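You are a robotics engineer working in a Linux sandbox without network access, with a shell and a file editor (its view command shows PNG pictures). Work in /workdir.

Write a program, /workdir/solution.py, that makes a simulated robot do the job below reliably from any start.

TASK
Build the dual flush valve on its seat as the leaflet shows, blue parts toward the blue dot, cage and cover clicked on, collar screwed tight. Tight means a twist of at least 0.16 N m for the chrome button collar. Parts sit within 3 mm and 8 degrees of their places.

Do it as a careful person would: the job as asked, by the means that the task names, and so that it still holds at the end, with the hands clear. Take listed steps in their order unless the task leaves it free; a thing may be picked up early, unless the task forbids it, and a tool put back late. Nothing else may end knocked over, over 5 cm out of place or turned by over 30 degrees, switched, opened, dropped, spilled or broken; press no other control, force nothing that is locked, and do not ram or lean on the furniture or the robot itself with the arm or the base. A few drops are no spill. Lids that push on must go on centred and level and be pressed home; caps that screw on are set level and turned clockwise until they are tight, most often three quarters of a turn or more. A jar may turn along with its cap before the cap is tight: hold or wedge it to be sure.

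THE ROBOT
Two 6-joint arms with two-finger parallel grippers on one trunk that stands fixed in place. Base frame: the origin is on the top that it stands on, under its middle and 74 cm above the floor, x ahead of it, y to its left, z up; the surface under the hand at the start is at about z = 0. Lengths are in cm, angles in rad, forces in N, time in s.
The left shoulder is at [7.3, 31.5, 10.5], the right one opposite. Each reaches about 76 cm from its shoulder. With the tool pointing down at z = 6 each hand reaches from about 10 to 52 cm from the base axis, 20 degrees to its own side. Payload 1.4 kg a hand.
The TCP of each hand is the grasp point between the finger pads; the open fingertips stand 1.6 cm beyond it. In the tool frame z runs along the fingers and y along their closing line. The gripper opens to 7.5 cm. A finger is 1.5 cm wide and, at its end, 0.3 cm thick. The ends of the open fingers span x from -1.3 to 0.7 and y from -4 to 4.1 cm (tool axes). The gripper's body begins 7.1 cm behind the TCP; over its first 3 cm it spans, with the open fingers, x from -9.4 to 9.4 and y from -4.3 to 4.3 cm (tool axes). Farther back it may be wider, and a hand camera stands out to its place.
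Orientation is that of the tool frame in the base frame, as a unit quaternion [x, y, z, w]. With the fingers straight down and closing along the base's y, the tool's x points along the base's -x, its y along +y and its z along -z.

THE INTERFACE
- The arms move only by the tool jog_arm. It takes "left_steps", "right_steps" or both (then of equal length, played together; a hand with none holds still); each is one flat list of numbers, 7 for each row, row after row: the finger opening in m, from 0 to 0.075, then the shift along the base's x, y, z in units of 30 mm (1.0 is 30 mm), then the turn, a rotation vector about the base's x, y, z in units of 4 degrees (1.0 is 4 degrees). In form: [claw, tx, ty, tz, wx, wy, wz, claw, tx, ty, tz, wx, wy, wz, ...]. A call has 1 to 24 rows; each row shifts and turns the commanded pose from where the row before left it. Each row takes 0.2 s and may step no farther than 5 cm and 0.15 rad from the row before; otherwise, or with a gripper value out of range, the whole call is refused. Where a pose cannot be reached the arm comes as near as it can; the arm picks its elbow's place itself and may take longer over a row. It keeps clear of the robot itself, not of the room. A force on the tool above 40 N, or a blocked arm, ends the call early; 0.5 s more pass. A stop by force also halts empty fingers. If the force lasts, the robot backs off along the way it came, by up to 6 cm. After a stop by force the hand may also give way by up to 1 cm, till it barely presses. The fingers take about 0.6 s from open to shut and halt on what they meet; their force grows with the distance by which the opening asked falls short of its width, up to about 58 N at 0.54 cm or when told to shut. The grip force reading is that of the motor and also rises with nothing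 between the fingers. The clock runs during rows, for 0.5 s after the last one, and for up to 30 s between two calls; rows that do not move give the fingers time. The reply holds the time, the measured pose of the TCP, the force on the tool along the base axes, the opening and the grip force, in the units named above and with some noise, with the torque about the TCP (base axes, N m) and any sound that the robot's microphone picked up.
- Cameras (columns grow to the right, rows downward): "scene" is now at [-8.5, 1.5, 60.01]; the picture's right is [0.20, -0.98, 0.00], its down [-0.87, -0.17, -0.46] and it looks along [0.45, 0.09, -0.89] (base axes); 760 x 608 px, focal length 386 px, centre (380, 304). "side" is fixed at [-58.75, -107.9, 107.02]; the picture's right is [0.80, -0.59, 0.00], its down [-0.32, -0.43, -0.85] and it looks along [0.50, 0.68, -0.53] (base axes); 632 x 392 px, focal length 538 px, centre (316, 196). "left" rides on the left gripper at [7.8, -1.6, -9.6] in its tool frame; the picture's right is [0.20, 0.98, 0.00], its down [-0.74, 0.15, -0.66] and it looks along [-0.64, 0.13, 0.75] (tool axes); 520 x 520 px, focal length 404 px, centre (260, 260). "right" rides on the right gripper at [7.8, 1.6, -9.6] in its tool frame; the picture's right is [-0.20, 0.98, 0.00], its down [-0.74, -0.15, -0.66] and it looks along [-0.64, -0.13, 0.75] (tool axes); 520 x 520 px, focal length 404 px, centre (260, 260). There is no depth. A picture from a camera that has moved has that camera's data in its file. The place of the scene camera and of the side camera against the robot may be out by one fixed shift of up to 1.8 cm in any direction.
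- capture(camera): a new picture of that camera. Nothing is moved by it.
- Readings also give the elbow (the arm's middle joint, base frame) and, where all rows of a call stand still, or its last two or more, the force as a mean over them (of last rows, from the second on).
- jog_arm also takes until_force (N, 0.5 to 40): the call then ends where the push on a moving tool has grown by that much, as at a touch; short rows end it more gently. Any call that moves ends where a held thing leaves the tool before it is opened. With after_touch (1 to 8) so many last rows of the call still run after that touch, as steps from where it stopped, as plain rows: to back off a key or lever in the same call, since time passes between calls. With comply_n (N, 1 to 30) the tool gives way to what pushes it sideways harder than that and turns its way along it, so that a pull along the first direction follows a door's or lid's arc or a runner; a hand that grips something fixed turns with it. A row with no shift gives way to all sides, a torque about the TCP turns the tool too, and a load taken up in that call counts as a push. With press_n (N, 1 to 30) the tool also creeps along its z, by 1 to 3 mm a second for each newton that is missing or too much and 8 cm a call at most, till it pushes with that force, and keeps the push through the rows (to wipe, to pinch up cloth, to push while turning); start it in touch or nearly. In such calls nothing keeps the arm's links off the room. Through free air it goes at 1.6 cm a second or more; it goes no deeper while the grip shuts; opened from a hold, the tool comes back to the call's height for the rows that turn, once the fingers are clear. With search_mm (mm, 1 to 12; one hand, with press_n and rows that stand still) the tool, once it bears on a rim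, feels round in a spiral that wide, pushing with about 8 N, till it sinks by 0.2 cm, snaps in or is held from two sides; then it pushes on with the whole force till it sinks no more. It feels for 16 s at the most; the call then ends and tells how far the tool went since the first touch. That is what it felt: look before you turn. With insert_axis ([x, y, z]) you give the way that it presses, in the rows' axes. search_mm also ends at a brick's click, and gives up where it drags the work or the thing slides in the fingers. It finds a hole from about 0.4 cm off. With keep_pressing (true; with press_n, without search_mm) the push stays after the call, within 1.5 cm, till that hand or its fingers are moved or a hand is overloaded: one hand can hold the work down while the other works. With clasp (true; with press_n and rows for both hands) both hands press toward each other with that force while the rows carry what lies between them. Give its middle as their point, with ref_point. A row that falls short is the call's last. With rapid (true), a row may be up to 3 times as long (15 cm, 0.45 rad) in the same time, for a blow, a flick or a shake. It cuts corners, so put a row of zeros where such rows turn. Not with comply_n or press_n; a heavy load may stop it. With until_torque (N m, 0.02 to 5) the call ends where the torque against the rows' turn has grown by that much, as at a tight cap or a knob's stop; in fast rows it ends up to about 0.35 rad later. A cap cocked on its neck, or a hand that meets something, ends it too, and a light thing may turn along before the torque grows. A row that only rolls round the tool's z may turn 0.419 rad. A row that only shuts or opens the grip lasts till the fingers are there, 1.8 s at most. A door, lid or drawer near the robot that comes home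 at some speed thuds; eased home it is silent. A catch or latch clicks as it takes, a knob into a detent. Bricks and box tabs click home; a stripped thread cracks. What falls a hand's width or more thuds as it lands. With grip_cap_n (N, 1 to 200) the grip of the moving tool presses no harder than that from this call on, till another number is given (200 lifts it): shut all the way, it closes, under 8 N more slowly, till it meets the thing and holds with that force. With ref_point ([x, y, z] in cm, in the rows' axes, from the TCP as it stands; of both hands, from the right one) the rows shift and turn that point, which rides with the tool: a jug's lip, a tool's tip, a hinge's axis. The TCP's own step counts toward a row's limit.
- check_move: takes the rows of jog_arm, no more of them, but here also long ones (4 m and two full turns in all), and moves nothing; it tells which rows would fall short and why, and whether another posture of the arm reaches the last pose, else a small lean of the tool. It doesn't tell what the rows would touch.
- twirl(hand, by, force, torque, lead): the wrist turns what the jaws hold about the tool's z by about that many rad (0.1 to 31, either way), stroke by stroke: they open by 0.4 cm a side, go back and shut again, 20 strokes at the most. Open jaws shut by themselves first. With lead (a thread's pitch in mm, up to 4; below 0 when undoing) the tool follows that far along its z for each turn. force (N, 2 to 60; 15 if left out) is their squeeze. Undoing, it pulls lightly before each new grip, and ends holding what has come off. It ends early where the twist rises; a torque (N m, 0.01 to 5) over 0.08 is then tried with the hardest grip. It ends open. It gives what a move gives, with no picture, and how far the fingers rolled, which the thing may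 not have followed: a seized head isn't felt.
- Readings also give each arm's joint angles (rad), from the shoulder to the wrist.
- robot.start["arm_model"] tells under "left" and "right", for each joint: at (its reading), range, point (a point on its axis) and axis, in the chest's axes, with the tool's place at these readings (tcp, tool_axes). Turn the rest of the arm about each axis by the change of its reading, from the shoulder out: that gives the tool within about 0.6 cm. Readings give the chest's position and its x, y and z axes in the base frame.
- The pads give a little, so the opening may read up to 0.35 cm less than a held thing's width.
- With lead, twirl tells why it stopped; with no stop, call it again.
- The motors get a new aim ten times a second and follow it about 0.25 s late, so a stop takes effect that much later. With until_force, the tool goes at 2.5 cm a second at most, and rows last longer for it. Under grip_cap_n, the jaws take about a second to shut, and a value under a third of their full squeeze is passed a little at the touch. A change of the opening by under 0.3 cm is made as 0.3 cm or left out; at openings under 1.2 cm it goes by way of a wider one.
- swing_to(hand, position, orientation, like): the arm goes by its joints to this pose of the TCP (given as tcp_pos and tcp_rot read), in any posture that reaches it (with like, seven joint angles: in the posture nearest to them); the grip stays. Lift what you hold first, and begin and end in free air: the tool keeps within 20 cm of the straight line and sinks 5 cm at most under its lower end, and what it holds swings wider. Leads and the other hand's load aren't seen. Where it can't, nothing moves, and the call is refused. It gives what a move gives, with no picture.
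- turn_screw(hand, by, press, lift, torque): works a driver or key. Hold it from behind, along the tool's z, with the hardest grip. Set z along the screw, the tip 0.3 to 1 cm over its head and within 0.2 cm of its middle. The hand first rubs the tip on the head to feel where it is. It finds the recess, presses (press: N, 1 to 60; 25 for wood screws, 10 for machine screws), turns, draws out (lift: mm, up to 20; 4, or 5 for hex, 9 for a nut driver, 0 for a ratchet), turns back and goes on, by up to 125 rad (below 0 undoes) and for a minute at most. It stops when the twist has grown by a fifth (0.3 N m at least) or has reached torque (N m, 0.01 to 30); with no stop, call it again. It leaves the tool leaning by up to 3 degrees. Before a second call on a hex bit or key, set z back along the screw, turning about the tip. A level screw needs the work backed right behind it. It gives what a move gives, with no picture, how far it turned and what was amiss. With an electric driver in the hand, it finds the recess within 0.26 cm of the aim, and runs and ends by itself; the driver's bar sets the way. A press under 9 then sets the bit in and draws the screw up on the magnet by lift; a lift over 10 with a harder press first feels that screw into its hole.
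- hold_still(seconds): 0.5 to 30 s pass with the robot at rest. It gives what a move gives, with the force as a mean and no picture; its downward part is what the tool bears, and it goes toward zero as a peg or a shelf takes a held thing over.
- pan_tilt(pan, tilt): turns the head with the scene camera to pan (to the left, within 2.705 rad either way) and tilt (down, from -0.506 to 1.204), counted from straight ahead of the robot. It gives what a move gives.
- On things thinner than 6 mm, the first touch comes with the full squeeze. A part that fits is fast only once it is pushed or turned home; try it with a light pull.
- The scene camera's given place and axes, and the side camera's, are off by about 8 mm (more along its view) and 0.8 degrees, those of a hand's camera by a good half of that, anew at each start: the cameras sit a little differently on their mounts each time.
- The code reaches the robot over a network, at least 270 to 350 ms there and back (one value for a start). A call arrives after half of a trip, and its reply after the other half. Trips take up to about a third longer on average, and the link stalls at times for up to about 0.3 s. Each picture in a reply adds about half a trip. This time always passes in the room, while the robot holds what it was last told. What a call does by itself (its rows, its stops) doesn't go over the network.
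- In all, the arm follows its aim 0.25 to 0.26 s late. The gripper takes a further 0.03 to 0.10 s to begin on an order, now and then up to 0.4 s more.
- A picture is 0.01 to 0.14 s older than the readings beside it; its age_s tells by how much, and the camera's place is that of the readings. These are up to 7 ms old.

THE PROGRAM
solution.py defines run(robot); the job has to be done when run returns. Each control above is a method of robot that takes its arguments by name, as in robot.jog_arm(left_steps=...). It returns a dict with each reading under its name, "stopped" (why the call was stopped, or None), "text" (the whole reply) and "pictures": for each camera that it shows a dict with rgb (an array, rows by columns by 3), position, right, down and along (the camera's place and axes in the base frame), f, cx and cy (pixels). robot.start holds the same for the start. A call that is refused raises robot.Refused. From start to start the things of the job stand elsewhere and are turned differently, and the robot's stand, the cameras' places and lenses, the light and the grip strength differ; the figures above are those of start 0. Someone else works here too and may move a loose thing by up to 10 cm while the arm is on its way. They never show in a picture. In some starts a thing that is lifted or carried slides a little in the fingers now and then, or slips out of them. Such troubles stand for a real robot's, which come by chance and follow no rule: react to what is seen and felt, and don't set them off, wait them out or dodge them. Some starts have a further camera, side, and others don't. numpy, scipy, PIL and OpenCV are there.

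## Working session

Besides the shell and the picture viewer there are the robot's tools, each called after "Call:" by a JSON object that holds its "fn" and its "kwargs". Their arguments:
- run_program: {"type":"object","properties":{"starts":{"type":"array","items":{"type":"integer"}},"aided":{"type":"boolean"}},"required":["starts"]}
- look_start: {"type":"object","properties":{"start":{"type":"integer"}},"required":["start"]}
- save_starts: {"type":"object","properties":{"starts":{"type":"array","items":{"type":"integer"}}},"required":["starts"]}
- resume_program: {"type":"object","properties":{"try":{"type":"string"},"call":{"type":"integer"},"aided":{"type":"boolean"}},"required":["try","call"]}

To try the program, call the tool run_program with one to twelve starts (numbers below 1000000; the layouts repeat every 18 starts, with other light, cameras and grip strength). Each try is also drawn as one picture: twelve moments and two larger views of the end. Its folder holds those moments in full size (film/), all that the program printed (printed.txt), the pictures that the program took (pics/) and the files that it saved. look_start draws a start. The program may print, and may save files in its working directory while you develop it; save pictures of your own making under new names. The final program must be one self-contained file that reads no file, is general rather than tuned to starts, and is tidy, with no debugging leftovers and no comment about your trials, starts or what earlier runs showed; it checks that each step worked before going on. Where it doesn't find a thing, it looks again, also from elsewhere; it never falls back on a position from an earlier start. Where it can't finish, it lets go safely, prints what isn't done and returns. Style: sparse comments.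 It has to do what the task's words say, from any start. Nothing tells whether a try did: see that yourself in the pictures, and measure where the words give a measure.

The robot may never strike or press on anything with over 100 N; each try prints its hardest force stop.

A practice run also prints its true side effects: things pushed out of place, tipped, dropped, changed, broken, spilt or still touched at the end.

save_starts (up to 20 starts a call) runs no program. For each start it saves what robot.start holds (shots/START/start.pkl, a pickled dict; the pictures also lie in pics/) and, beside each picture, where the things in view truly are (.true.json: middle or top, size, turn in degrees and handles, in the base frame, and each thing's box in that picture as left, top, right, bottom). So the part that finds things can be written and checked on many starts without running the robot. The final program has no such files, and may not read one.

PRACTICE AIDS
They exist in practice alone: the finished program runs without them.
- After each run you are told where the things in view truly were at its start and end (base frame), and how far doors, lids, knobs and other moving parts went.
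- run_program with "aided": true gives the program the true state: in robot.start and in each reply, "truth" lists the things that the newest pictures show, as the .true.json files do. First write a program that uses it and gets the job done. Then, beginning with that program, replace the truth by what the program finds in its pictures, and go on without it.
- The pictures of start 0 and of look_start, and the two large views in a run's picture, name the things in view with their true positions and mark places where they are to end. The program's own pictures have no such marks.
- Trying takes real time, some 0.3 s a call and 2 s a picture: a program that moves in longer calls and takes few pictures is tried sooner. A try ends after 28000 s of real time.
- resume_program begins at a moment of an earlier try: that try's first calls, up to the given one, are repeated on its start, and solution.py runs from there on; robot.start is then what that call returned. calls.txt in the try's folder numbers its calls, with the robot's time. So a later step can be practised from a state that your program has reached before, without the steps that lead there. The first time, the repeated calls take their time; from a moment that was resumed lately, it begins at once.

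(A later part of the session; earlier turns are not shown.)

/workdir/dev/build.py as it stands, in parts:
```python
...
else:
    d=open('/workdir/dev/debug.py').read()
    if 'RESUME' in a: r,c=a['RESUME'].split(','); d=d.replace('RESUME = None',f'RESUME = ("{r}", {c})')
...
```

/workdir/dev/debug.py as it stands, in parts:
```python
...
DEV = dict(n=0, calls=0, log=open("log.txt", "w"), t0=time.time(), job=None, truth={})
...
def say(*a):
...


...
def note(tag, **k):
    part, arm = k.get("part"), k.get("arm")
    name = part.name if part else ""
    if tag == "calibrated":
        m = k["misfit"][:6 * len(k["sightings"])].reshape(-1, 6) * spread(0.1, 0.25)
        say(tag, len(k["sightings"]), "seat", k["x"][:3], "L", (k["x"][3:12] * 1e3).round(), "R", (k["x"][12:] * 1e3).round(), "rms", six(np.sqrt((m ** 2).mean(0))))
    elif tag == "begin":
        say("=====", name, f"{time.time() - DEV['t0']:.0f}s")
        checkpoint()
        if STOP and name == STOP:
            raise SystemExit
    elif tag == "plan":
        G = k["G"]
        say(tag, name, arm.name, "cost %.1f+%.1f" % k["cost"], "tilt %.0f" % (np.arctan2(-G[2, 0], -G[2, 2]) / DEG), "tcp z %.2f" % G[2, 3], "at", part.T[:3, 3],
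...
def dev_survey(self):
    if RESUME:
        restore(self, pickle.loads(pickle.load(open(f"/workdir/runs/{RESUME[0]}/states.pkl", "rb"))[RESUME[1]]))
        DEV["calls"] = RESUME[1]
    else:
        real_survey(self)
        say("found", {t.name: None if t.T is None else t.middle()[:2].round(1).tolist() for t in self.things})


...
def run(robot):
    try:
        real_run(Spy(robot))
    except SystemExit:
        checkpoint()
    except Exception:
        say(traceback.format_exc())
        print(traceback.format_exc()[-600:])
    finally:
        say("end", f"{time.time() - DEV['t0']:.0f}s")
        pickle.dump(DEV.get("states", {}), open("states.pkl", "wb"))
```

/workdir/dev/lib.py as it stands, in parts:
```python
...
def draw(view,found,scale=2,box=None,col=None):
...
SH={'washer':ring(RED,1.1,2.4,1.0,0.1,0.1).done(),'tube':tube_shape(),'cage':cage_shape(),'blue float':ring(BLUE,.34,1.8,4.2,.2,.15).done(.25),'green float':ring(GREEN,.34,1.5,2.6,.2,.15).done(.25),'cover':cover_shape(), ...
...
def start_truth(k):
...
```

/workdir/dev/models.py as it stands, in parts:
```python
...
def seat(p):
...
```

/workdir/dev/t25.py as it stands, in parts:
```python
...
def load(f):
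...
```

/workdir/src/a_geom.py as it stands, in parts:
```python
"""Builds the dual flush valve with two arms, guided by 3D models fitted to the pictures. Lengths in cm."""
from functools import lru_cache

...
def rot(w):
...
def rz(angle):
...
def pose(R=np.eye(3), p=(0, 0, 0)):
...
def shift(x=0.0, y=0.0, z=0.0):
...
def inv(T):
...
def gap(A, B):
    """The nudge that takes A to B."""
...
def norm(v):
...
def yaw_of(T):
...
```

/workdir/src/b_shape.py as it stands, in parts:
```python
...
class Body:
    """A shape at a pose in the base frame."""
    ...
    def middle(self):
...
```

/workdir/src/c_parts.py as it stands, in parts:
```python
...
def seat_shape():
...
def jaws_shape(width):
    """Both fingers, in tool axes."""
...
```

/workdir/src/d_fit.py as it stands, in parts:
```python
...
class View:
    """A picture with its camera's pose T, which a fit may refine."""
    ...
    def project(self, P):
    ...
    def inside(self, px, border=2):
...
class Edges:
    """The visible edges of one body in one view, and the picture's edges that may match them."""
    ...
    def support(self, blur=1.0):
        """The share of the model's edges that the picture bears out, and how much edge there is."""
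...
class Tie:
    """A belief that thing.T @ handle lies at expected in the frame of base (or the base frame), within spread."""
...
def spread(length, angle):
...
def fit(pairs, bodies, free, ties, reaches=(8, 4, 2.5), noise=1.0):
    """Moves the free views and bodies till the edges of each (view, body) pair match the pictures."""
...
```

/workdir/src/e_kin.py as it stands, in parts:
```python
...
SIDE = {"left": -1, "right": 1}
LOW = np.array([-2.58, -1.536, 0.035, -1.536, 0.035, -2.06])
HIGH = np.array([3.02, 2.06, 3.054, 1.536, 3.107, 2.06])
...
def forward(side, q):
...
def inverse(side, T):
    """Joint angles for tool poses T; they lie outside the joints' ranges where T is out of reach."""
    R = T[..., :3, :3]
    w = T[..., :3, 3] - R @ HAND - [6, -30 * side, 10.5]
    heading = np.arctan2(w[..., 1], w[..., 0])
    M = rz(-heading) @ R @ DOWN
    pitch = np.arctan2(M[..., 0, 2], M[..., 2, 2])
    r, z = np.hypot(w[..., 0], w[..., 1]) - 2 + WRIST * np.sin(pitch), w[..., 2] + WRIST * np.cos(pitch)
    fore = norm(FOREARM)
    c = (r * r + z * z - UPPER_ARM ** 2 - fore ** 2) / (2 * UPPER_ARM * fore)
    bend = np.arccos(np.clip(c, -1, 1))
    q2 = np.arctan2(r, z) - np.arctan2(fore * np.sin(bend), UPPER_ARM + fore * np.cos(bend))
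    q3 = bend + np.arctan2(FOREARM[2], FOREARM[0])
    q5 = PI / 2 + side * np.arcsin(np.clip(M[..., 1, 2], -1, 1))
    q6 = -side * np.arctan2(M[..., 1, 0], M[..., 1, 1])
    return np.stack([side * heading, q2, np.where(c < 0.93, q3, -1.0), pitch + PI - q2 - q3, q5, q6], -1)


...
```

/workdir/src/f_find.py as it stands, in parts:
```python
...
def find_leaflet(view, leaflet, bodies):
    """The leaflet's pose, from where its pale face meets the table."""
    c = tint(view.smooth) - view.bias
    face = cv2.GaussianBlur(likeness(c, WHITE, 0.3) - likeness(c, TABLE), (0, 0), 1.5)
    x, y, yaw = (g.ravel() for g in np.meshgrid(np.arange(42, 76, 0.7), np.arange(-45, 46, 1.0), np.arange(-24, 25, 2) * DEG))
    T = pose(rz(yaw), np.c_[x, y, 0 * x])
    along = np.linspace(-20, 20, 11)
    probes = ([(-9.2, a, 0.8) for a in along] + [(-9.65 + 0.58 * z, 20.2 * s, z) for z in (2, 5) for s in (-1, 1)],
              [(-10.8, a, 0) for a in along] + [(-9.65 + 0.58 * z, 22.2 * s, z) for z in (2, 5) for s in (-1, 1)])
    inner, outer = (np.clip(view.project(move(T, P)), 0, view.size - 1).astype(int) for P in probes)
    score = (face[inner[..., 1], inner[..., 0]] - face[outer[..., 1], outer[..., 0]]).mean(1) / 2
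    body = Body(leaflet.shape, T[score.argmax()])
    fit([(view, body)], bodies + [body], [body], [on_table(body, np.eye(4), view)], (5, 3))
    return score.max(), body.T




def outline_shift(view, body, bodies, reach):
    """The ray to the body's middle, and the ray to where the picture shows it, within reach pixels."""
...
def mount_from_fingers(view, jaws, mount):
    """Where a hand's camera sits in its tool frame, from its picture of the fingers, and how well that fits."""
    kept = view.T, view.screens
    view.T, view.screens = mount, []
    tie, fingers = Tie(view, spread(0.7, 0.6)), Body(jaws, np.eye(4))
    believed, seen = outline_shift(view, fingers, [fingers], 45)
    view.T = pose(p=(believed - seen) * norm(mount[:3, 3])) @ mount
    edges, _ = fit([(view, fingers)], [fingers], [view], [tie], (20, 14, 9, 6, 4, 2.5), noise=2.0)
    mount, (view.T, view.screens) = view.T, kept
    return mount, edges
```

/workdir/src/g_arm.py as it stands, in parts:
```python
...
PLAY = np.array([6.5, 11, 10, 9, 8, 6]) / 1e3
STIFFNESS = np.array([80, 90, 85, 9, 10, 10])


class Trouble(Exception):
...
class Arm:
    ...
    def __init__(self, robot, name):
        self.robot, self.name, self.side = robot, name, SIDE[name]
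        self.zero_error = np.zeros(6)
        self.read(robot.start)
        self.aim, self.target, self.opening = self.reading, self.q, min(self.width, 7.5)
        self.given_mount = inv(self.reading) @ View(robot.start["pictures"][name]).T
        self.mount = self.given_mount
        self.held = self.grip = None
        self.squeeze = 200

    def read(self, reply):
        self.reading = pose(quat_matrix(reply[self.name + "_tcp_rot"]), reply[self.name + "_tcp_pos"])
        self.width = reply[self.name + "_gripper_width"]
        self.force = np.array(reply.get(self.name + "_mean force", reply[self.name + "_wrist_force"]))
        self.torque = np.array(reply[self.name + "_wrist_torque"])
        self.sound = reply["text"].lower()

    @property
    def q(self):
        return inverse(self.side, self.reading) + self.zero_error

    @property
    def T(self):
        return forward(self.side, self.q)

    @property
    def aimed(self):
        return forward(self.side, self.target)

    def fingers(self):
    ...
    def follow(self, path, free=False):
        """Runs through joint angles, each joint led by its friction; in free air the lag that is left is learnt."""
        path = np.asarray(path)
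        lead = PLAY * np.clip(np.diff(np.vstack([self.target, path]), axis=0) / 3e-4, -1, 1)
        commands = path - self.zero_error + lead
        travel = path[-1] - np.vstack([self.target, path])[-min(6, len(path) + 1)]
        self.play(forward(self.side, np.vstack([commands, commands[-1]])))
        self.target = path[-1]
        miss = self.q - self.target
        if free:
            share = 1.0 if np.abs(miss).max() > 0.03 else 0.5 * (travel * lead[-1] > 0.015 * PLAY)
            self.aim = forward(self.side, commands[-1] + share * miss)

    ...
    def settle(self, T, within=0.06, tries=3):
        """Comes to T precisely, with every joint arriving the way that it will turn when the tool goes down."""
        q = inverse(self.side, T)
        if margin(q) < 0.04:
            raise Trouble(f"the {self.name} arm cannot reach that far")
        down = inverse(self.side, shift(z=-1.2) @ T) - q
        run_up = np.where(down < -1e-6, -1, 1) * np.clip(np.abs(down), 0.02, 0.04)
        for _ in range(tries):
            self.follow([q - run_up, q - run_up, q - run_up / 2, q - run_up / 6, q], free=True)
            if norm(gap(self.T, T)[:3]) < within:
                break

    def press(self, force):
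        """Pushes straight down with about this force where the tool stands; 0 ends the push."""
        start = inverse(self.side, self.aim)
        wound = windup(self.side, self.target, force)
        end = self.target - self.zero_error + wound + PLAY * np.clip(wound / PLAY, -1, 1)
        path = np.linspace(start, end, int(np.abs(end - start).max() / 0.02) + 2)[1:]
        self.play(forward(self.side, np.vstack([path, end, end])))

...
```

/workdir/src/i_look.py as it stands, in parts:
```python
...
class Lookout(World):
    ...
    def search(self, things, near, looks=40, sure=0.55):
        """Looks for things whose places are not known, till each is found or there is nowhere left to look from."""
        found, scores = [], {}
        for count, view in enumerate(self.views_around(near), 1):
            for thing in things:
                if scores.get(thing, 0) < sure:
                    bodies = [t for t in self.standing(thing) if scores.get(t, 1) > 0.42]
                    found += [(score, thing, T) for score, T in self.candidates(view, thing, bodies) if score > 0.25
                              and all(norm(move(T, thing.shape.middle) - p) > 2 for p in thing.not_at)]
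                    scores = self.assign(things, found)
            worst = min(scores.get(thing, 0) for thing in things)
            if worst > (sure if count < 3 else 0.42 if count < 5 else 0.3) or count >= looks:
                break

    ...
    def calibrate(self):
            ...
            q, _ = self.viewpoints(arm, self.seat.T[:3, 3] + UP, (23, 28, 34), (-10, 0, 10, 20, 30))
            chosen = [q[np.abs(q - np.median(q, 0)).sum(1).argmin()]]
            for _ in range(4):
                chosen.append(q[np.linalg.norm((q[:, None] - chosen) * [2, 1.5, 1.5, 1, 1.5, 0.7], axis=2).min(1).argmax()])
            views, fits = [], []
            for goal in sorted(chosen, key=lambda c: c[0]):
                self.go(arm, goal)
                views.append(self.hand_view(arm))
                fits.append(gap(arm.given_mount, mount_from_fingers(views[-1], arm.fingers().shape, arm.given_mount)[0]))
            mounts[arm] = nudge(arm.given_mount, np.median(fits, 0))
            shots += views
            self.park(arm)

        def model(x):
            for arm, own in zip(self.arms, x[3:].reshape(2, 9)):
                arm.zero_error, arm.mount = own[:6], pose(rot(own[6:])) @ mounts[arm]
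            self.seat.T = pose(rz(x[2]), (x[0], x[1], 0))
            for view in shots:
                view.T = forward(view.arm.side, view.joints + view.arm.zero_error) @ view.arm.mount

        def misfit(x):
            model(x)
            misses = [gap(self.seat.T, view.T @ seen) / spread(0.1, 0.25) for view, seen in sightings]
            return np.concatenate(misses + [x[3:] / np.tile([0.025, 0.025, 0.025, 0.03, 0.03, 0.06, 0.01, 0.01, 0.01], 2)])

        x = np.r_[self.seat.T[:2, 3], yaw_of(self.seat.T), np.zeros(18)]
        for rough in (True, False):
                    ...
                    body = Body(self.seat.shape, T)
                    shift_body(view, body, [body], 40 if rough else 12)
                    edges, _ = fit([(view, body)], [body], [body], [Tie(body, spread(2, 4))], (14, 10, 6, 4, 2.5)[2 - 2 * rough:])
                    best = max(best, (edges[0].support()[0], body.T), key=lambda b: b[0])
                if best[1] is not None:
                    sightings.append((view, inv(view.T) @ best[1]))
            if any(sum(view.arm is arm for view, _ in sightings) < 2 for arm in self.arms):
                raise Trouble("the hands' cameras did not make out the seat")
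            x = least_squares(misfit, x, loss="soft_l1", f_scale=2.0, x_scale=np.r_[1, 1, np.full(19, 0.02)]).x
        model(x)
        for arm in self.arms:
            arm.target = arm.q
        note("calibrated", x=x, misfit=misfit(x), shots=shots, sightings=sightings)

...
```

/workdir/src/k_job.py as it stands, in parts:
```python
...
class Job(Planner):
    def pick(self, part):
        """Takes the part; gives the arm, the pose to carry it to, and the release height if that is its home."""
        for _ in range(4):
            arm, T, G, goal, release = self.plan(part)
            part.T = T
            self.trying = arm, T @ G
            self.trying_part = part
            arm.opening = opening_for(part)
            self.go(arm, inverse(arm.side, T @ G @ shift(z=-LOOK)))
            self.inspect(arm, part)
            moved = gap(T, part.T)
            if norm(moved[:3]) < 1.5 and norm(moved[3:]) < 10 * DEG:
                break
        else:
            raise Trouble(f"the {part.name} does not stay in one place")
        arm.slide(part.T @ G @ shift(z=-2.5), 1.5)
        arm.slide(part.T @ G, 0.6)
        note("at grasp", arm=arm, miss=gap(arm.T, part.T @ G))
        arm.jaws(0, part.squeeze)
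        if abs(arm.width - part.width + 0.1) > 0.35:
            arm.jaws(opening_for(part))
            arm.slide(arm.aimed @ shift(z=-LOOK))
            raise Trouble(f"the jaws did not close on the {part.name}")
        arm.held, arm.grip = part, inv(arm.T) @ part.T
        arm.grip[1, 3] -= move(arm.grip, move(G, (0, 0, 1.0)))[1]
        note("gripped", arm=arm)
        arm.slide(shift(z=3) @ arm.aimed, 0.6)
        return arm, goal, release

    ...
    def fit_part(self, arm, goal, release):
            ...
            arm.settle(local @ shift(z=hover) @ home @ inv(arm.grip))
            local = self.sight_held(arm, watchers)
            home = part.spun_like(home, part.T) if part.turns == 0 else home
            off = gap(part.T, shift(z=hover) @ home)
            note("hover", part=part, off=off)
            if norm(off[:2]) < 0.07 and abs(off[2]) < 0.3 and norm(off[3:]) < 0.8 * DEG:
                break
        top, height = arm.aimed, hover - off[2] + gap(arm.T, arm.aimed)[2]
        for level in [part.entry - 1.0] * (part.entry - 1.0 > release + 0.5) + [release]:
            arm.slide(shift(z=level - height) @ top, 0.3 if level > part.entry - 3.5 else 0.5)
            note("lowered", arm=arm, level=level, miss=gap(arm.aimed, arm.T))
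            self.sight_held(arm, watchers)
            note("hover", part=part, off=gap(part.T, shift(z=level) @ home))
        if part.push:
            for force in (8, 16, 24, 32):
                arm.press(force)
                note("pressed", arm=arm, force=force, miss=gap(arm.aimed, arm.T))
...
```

```bash
cd /workdir && cat > dev/t27.py <<'E'
exec(open('/workdir/dev/lib.py').read())
run=sys.argv[1]; k=int(run.split('start')[1])
S=pickle.load(open(f'/workdir/runs/{run}/sight.pkl','rb')); tr=start_truth(k)
seatT=pose(rz(1.57),(32.6,-8.3,0)) if k==3 else pose(rz(1.6),(28.6,17.3,0))
sh=seat_shape(); ims=[]
for s in S:
    v=View(s['pic']); v.arm=1; v.size[1]*=0.82; v.screens=[(jaws_shape(7.5),inv(s['mount']))]
    v.T=seatT@inv(s['seen']); seat=Body(sh,seatT)
    parts=[Body(SH[n],T) for n,T in tr.items() if n not in('leaflet','collar','cage') and 'rod' not in n and v.inside(v.project(T[:3,3]),25) and (T[:3,3]-v.T[:3,3])@v.T[:3,2]>5]
    bodies=parts+[seat]
    parts=[p for p in parts if len(Edges(v,p,bodies).local)>30]
    if len(parts)<3: continue
    ties=[Tie(p,spread((.04,.04,.002),(0.05,0.05,1))) for p in parts]+[Tie(v,spread(1.5,2)),Tie(seat,spread(1,3))]
    e,C=fit([(v,b) for b in parts+[seat]],bodies,[v,seat]+parts,ties,(14,10,7,5,3,2,2))
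    print(s['side'],len(parts),np.array([x.support()[0] for x in e]),'seat',seat.T[:3,3],'normal',seat.T[:2,2]*1e3,'sd',np.sqrt(np.diag(C))[9:11]*1e3)
    ims.append(draw(v,e[-1:],3))
cv2.imwrite('/workdir/v/a.jpg',ims[0])
E
python3 dev/t27.py 011_start0 > /tmp/a.txt; python3 dev/t27.py 011_start3 | cut -c1-170; cut -c1-170 /tmp/a.txt
```

```text
-1 3 [0.79 0.79 0.68 0.69] seat [33.47 -8.21 -0.07] normal [3.53 0.8 ] sd [2.18 2.37]
-1 3 [0.7  0.83 0.57 0.72] seat [33.35 -8.37 -0.08] normal [1.56 3.12] sd [3.4  3.36]
-1 4 [0.74 0.81 0.85 0.84 0.68] seat [33.46 -8.3  -0.07] normal [1.67 3.66] sd [2.94 3.17]
-1 4 [0.68 0.82 0.88 0.88 0.71] seat [33.41 -8.25 -0.08] normal [4.24 1.06] sd [3.89 3.33]
-1 3 [0.63 0.87 0.52 0.7 ] seat [33.35 -8.34 -0.1 ] normal [1.5 4. ] sd [3.96 3.93]
-1 4 [0.72 0.8  0.83 0.78 0.7 ] seat [33.41 -8.33 -0.07] normal [1.05 3.75] sd [2.91 3.16]
-1 3 [0.6  0.87 0.72 0.69] seat [33.32 -8.38 -0.09] normal [2.62 2.81] sd [3.16 3.69]
-1 4 [0.77 0.81 0.88 0.86 0.67] seat [33.48 -8.23 -0.07] normal [-0.51 -0.27] sd [3.38 2.89]
-1 3 [0.59 0.84 0.74 0.67] seat [33.32 -8.32 -0.08] normal [2.18 2.47] sd [3.77 4.5 ]
-1 3 [0.86 0.88 0.85 0.71] seat [33.39 -8.26 -0.07] normal [2.65 0.58] sd [4.61 3.72]
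-1 3 [0.74 0.8  0.86 0.68] seat [33.47 -8.23 -0.07] normal [1.57 1.53] sd [3.09 2.34]
-1 3 [0.8  0.82 0.7  0.69] seat [33.47 -8.21 -0.06] normal [2.99 0.81] sd [2.2  2.41]
1 6 [0.58 0.51 0.83 0.65 0.77 0.73 0.68] seat [33.34 -8.12 -0.06] normal [ 2.54 -1.94] sd [2.11 3.02]
1 3 [0.74 0.8  0.89 0.67] seat [33.46 -8.21 -0.06] normal [ 0.46 -2.28] sd [3.84 2.81]
1 3 [0.66 0.76 0.72 0.73] seat [33.29 -8.28  0.02] normal [-8.89  1.13] sd [5.36 8.37]
1 4 [0.66 0.76 0.73 0.73 0.69] seat [33.36 -8.1  -0.07] normal [-0.04 -1.76] sd [1.77 2.39]
1 6 [0.8  0.58 0.58 0.72 0.78 0.74 0.69] seat [33.31 -8.12 -0.07] normal [ 1.93 -1.3 ] sd [2.04 2.78]
1 4 [0.77 0.89 0.86 0.74 0.71] seat [33.38 -8.13 -0.11] normal [ 2.13 -1.39] sd [2.87 3.59]
1 5 [0.75 0.84 0.77 0.87 0.78 0.71] seat [33.38 -8.17 -0.08] normal [ 3.1  -1.91] sd [3.22 3.31]
1 5 [0.67 0.87 0.76 0.81 0.73 0.71] seat [33.31 -8.17 -0.04] normal [4.34 0.47] sd [2.08 3.32]
1 4 [0.74 0.79 0.88 0.69 0.63] seat [33.5  -8.16 -0.09] normal [ 0.12 -4.12] sd [2.73 3.06]
1 5 [0.81 0.84 0.59 0.85 0.74 0.69] seat [33.35 -8.13 -0.09] normal [ 1.47 -1.63] sd [2.76 3.7 ]
1 6 [0.8  0.75 0.81 0.52 0.81 0.74 0.69] seat [33.35 -8.15 -0.05] normal [ 2.9  -1.97] sd [2.24 2.87]
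1 5 [0.57 0.81 0.69 0.74 0.72 0.68] seat [33.31 -8.17 -0.02] normal [ 3.85 -0.44] sd [1.62 2.44]
1 6 [0.58 0.49 0.83 0.67 0.78 0.74 0.68] seat [33.35 -8.07 -0.09] normal [ 2.03 -2.58] sd [2.12 3.01]
1 3 [0.74 0.8  0.88 0.67] seat [33.46 -8.21 -0.06] normal [ 0.32 -2.27] sd [3.88 2.78]
-1 3 [0.53 0.87 0.81 0.67] seat [28.38 16.73 -0.06] normal [2.25 2.14] sd [3.16 3.58]
-1 3 [0.47 0.85 0.89 0.7 ] seat [28.44 16.83 -0.07] normal [-3.86  1.65] sd [2.45 2.54]
-1 3 [0.61 0.84 0.8  0.72] seat [28.35 16.81 -0.03] normal [-0.25 -0.67] sd [6.21 5.17]
-1 3 [0.74 0.67 0.89 0.68] seat [28.38 16.78 -0.02] normal [-0.  -4.1] sd [2.9  3.04]
-1 3 [0.57 0.78 0.89 0.69] seat [28.38 16.75 -0.1 ] normal [3.54 4.94] sd [3.55 3.7 ]
-1 3 [0.52 0.75 0.84 0.68] seat [28.42 16.71 -0.08] normal [-0.36  4.16] sd [2.93 3.27]
-1 3 [0.76 0.82 0.87 0.71] seat [28.34 16.77 -0.11] normal [4.9 3.9] sd [4.72 4.92]
-1 3 [0.65 0.87 0.84 0.72] seat [28.33 16.81 -0.07] normal [2.25 0.92] sd [6.28 5.79]
-1 3 [0.53 0.87 0.83 0.68] seat [28.38 16.73 -0.06] normal [1.63 1.6 ] sd [3.19 3.6 ]
-1 3 [0.47 0.84 0.89 0.7 ] seat [28.44 16.83 -0.05] normal [-4.81  0.29] sd [2.44 2.53]
1 5 [0.82 0.61 0.75 0.51 0.62 0.69] seat [28.37 16.96 -0.05] normal [ 0.58 -0.06] sd [1.71 2.29]
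1 5 [0.45 0.75 0.85 0.74 0.73 0.72] seat [28.39 16.8  -0.05] normal [-0.8  -0.79] sd [3.26 3.22]
1 5 [0.8  0.68 0.85 0.48 0.65 0.72] seat [28.38 16.91 -0.03] normal [0.91 0.82] sd [2.3  3.16]
1 5 [0.83 0.48 0.88 0.57 0.67 0.7 ] seat [28.4  16.86 -0.03] normal [ 1.16 -0.4 ] sd [2.46 3.1 ]
1 4 [0.45 0.85 0.73 0.73 0.71] seat [28.38 16.84 -0.01] normal [-0.23  0.75] sd [2.18 2.42]
1 5 [0.79 0.72 0.87 0.53 0.69 0.72] seat [28.39 16.87 -0.01] normal [2.   1.06] sd [2.55 3.59]
1 6 [0.77 0.65 0.62 0.81 0.57 0.58 0.71] seat [28.32 16.98 -0.08] normal [-0.77 -1.22] sd [2.05 3.  ]
1 5 [0.81 0.45 0.89 0.71 0.69 0.69] seat [28.38 16.83 -0.01] normal [ 0.27 -0.3 ] sd [2.57 2.97]
1 3 [0.53 0.83 0.77 0.69] seat [28.45 16.88 -0.1 ] normal [-1.56 -3.08] sd [3.86 3.66]
1 5 [0.82 0.73 0.82 0.57 0.56 0.72] seat [28.4  16.97 -0.07] normal [3.74 0.08] sd [2.06 3.  ]
1 5 [0.79 0.53 0.85 0.7  0.7  0.71] seat [28.36 16.81 -0.  ] normal [2.03 1.07] sd [2.82 3.23]
1 5 [0.75 0.68 0.89 0.53 0.71 0.68] seat [28.4  16.93 -0.08] normal [ 1.41 -0.48] sd [2.59 3.42]
1 5 [0.78 0.54 0.86 0.48 0.63 0.67] seat [28.42 16.96 -0.09] normal [ 1.28 -1.52] sd [2.33 3.06]
1 5 [0.8  0.46 0.88 0.64 0.73 0.71] seat [28.38 16.85 -0.02] normal [ 0.35 -0.1 ] sd [1.93 2.3 ]
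1 5 [0.72 0.63 0.85 0.5  0.65 0.72] seat [28.38 16.89  0.  ] normal [1.67 1.71] sd [1.77 2.46]
1 3 [0.48 0.83 0.74 0.71] seat [28.44 16.83 -0.01] normal [-4.7   2.62] sd [2.48 2.79]
1 5 [0.75 0.67 0.82 0.52 0.63 0.71] seat [28.42 16.95 -0.03] normal [0.14 1.49] sd [1.83 2.5 ]
1 5 [0.75 0.56 0.87 0.49 0.72 0.69] seat [28.4  16.87 -0.04] normal [ 2.05 -0.58] sd [2.1  2.71]
1 5 [0.8  0.61 0.73 0.54 0.61 0.68] seat [28.38 16.96 -0.04] normal [1.41 0.26] sd [1.7  2.29]
1 5 [0.44 0.75 0.85 0.77 0.73 0.71] seat [28.39 16.8  -0.04] normal [-1.66  0.47] sd [3.18 3.28]
```

View /workdir/v/a.jpg

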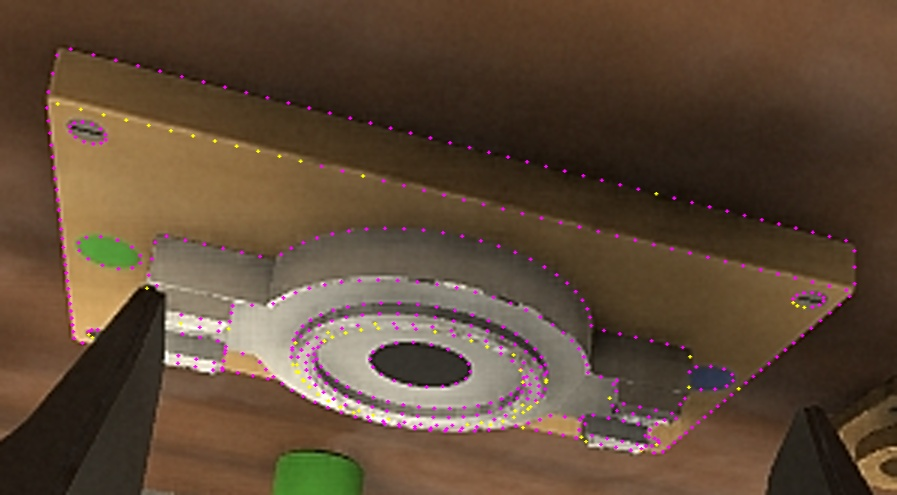

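```bash
cd /workdir && python3 - <<'E'
def sub(p,a,b,n=1):
    s=open(p).read(); assert s.count(a)>=1,(p,a); open(p,'w').write(s.replace(a,b))
sub('src/f_find.py',"""    kept = view.T, view.screens
    view.T, view.screens = mount, []
""","""    view = copy(view)
    view.T, view.screens, view.balls = mount, [], view.balls[:0]
""")
sub('src/f_find.py',"""    edges, _ = fit([(view, fingers)], [fingers], [view], [tie], (20, 14, 9, 6, 4, 2.5), noise=2.0)
    mount, (view.T, view.screens) = view.T, kept
    return mount, edges""","""    fit([(view, fingers)], [fingers], [view], [tie], (20, 14, 9, 6, 4, 2.5), noise=2.0)
    return view.T""")
sub('src/f_find.py',"from its picture of the fingers, and how well that fits.","from its picture of the fingers.")
sub('src/f_find.py',"    return score.max(), body.T\n\n\n\n\n","    return score.max(), body.T\n\n\n")
sub('src/a_geom.py',"from functools import lru_cache","from copy import copy\nfrom functools import lru_cache")
sub('src/e_kin.py',"LOW = np.array([-2.58, -1.536, 0.035,","LOW = np.array([-2.58, -1.536, 0.5,")
sub('src/e_kin.py',"np.where(c < 0.93, q3, -1.0)","q3")
sub('src/g_arm.py',"""STIFFNESS = np.array([80, 90, 85, 9, 10, 10])
""","""STIFFNESS = np.array([80, 90, 85, 9, 10, 10])
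GEARING = np.array([1, 1, 1.009, 1, 1, 1])
""")
sub('src/g_arm.py',"self.zero_error = np.zeros(6)","self.zero_error, self.footing = 1.7 * (1 - GEARING), np.eye(4)")
sub('src/g_arm.py',"""    @property
    def q(self):
        return inverse(self.side, self.reading) + self.zero_error
""","""    def true_pose(self, motors):
        return self.footing @ forward(self.side, motors * GEARING + self.zero_error)

    def motors(self, q):
        return (inverse(self.side, inv(self.footing) @ forward(self.side, q)) - self.zero_error) / GEARING

    @property
    def q(self):
        return inverse(self.side, self.T)
""")
sub('src/g_arm.py',"return forward(self.side, self.q)","return self.true_pose(inverse(self.side, self.reading))")
sub('src/g_arm.py',"commands = path - self.zero_error + lead","commands = self.motors(path) + lead")
sub('src/g_arm.py',"end = self.target - self.zero_error + wound","end = self.motors(self.target) + wound")
sub('src/g_arm.py',"""            if norm(gap(self.T, T)[:3]) < within:""","""            note("settle", arm=self, q=((self.q - q) * 1e3).round(1), run_up=(run_up * 1e3).round(), miss=gap(T, self.T))
            if norm(gap(self.T, T)[:3]) < within:""")
sub('src/i_look.py',"arm.given_mount)[0]))","arm.given_mount)))")
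sub('src/i_look.py',"""            for arm, own in zip(self.arms, x[3:].reshape(2, 9)):
                arm.zero_error, arm.mount = own[:6], pose(rot(own[6:])) @ mounts[arm]
""","""            for arm, own in zip(self.arms, x[3:].reshape(2, -1) * doubts):
                arm.zero_error, arm.mount = own[:6] + 1.7 * (1 - GEARING), pose(rot(own[6:9])) @ mounts[arm]
                foot = shift(6, -30 * arm.side)
                arm.footing = foot @ pose(rot([*own[9:11], 0]), own[11:]) @ inv(foot)
""")
sub('src/i_look.py',"view.T = forward(view.arm.side, view.joints + view.arm.zero_error) @ view.arm.mount","view.T = view.arm.true_pose(view.joints) @ view.arm.mount")
sub('src/i_look.py',"""spread(0.1, 0.25) for view, seen in sightings]
            return np.concatenate(misses + [x[3:] / np.tile([0.025, 0.025, 0.025, 0.03, 0.03, 0.06, 0.01, 0.01, 0.01], 2)])

        x = np.r_[self.seat.T[:2, 3], yaw_of(self.seat.T), np.zeros(18)]""","""spread(0.08, 0.2) for view, seen in sightings]
            return np.concatenate(misses + [x[3:]])

        doubts = np.r_[0.025, 0.02, 0.025, 0.04, 0.03, 0.06, 0.007, 0.007, 0.007, 0.015, 0.015, 0.4, 0.4, 0.3]
        x = np.r_[self.seat.T[:2, 3], yaw_of(self.seat.T), 0 * doubts, 0 * doubts]""")
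sub('src/i_look.py',"x_scale=np.r_[1, 1, np.full(19, 0.02)]","x_scale=np.r_[1, 1, 0.02, np.ones(len(x) - 3)]")
sub('src/i_look.py','note("calibrated", x=x,','note("calibrated", doubts=doubts, x=x,')
sub('dev/debug.py','''"L", (k["x"][3:12] * 1e3).round(), "R", (k["x"][12:] * 1e3).round()''','''(k["x"][3:].reshape(2, -1) * k["doubts"] * np.r_[[1e3] * 11, 10, 10, 10]).round().astype(int).tolist()''')
sub('dev/debug.py','spread(0.1, 0.25)','spread(0.08, 0.2)')
sub('src/k_job.py',"[part.entry - 1.0] * (part.entry - 1.0 > release + 0.5)","[part.entry - 1.0] * int(part.entry - 1.0 > release + 0.5)")
sub('src/k_job.py',"""            self.trying = arm, T @ G
            self.trying_part = part
""","")
sub('dev/debug.py','''        say("found", {t.name: None if t.T is None else t.middle()[:2].round(1).tolist() for t in self.things})''','''        say("found", {t.name: None if t.T is None else t.middle()[:2].round(1).tolist() for t in self.things})
        DEV["found"] = 1''')
sub('dev/debug.py','print(traceback.format_exc()[-600:])','print(traceback.format_exc().splitlines()[-1])')
sub('dev/debug.py','say(traceback.format_exc())','say("\\n".join(l for l in traceback.format_exc().splitlines() if not l.strip().startswith(("~", "^")))[-900:])')
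sub('src/i_look.py',"""            worst = min(scores.get(thing, 0) for thing in things)
""","""            worst = min(scores.get(thing, 0) for thing in things)
            note("search", low={t.name: round(float(scores.get(t, 0)), 2) for t in things if scores.get(t, 0) < sure})
""")
E
python3 dev/build.py
```

```text
1905 lines
```

Call:
{"fn": "run_program", "kwargs": {"starts": [3,0], "aided": true}}

```text
start 3: the program ran to its end; ended at 361 s after 156 calls; force stops 0; side effects: none; picture: runs/013_start3/film.png
truly, at the start (base frame, cm): red valve washer middle [13.4, 19.7, 0.5], turned -130.0 degrees; grey lift tube middle [25.7, 31.4, 3.9], turned 112.0 degrees; blue float middle [20.4, 1.0, 2.1], turned -127.0 degrees; green float middle [47.5, -8.8, 1.3], turned -42.0 degrees; blue push rod middle [27.3, -29.6, 2.5], turned -90.0 degrees; blue dotted button middle [24.8, 9.3, 1.1], turned 151.0 degrees; green push rod middle [27.3, -33.8, 2.5], turned -90.0 degrees; green dotted button middle [20.8, -15.8, 1.1], turned -101.0 degrees; valve cage middle [42.5, -26.6, 3.1], turned -13.0 degrees; grey valve cover middle [41.0, 22.2, 1.2], turned -38.0 degrees; chrome button collar middle [50.4, -42.7, 1.7], turned -139.0 degrees; valve leaflet middle [63.0, -6.9, 13.3], turned -90.0 degrees
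truly, at the end (base frame, cm): red valve washer middle [33.3, -8.1, 3.0], turned 84.0 degrees; grey lift tube middle [33.3, -8.3, 6.8], turned 6.0 degrees; blue float middle [20.4, 1.0, 2.1], turned -127.0 degrees; green float middle [47.5, -8.8, 1.3], turned -42.0 degrees; blue push rod middle [27.3, -29.6, 2.5], turned -90.0 degrees; blue dotted button middle [24.8, 9.3, 1.1], turned 151.0 degrees; green push rod middle [27.3, -33.8, 2.5], turned -90.0 degrees; green dotted button middle [20.8, -15.8, 1.1], turned -101.0 degrees; valve cage middle [23.3, -54.0, 5.2], turned 90.0 degrees; grey valve cover middle [41.0, 22.2, 1.2], turned -38.0 degrees; chrome button collar middle [50.4, -42.7, 1.7], turned -139.0 degrees; valve leaflet middle [63.0, -6.9, 13.3], turned -90.0 degrees
<run_path>.Trouble: the cage is not where it was seen

start 0: the program ran to its end; ended at 700 s after 334 calls; force stops 0; side effects: none; picture: runs/013_start0/film.png
truly, at the start (base frame, cm): red valve washer middle [21.2, 47.9, 0.5], turned -165.0 degrees; grey lift tube middle [39.7, 27.7, 3.9], turned 123.0 degrees; blue float middle [15.9, 6.0, 2.1], turned -40.0 degrees; green float middle [14.7, 19.5, 1.3], turned 11.0 degrees; blue push rod middle [22.3, -4.6, 2.5], turned -90.0 degrees; blue dotted button middle [20.5, 39.5, 1.1], turned 121.0 degrees; green push rod middle [22.3, -8.8, 2.5], turned -90.0 degrees; green dotted button middle [31.3, -0.9, 1.1], turned 161.0 degrees; valve cage middle [47.7, -20.1, 3.1], turned -129.0 degrees; grey valve cover middle [38.1, 49.5, 1.2], turned -151.0 degrees; chrome button collar middle [3.4, 10.0, 1.7], turned 144.0 degrees
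truly, at the end (base frame, cm): red valve washer middle [28.3, 16.8, 2.9], turned 122.0 degrees; grey lift tube middle [28.3, 16.9, 6.7], turned 94.0 degrees; blue float middle [11.5, 23.3, 1.7], turned 11.0 degrees; green float middle [28.2, 11.8, 6.8], turned -39.0 degrees; blue push rod middle [22.3, -4.6, 2.5], turned -90.0 degrees; blue dotted button middle [20.5, 39.5, 1.1], turned 121.0 degrees; green push rod middle [22.3, -8.8, 2.5], turned -90.0 degrees; green dotted button middle [31.3, -0.9, 1.1], turned 161.0 degrees; valve cage middle [28.3, 16.8, 7.7], turned -90.0 degrees; grey valve cover middle [36.0, 15.9, 1.2], turned 93.0 degrees; chrome button collar middle [3.4, 10.0, 1.7], turned 144.0 degrees; valve leaflet middle [57.9, 24.6, 13.3], turned -89.0 degrees
<run_path>.Trouble: no grasp brings the blue push rod to its place
```

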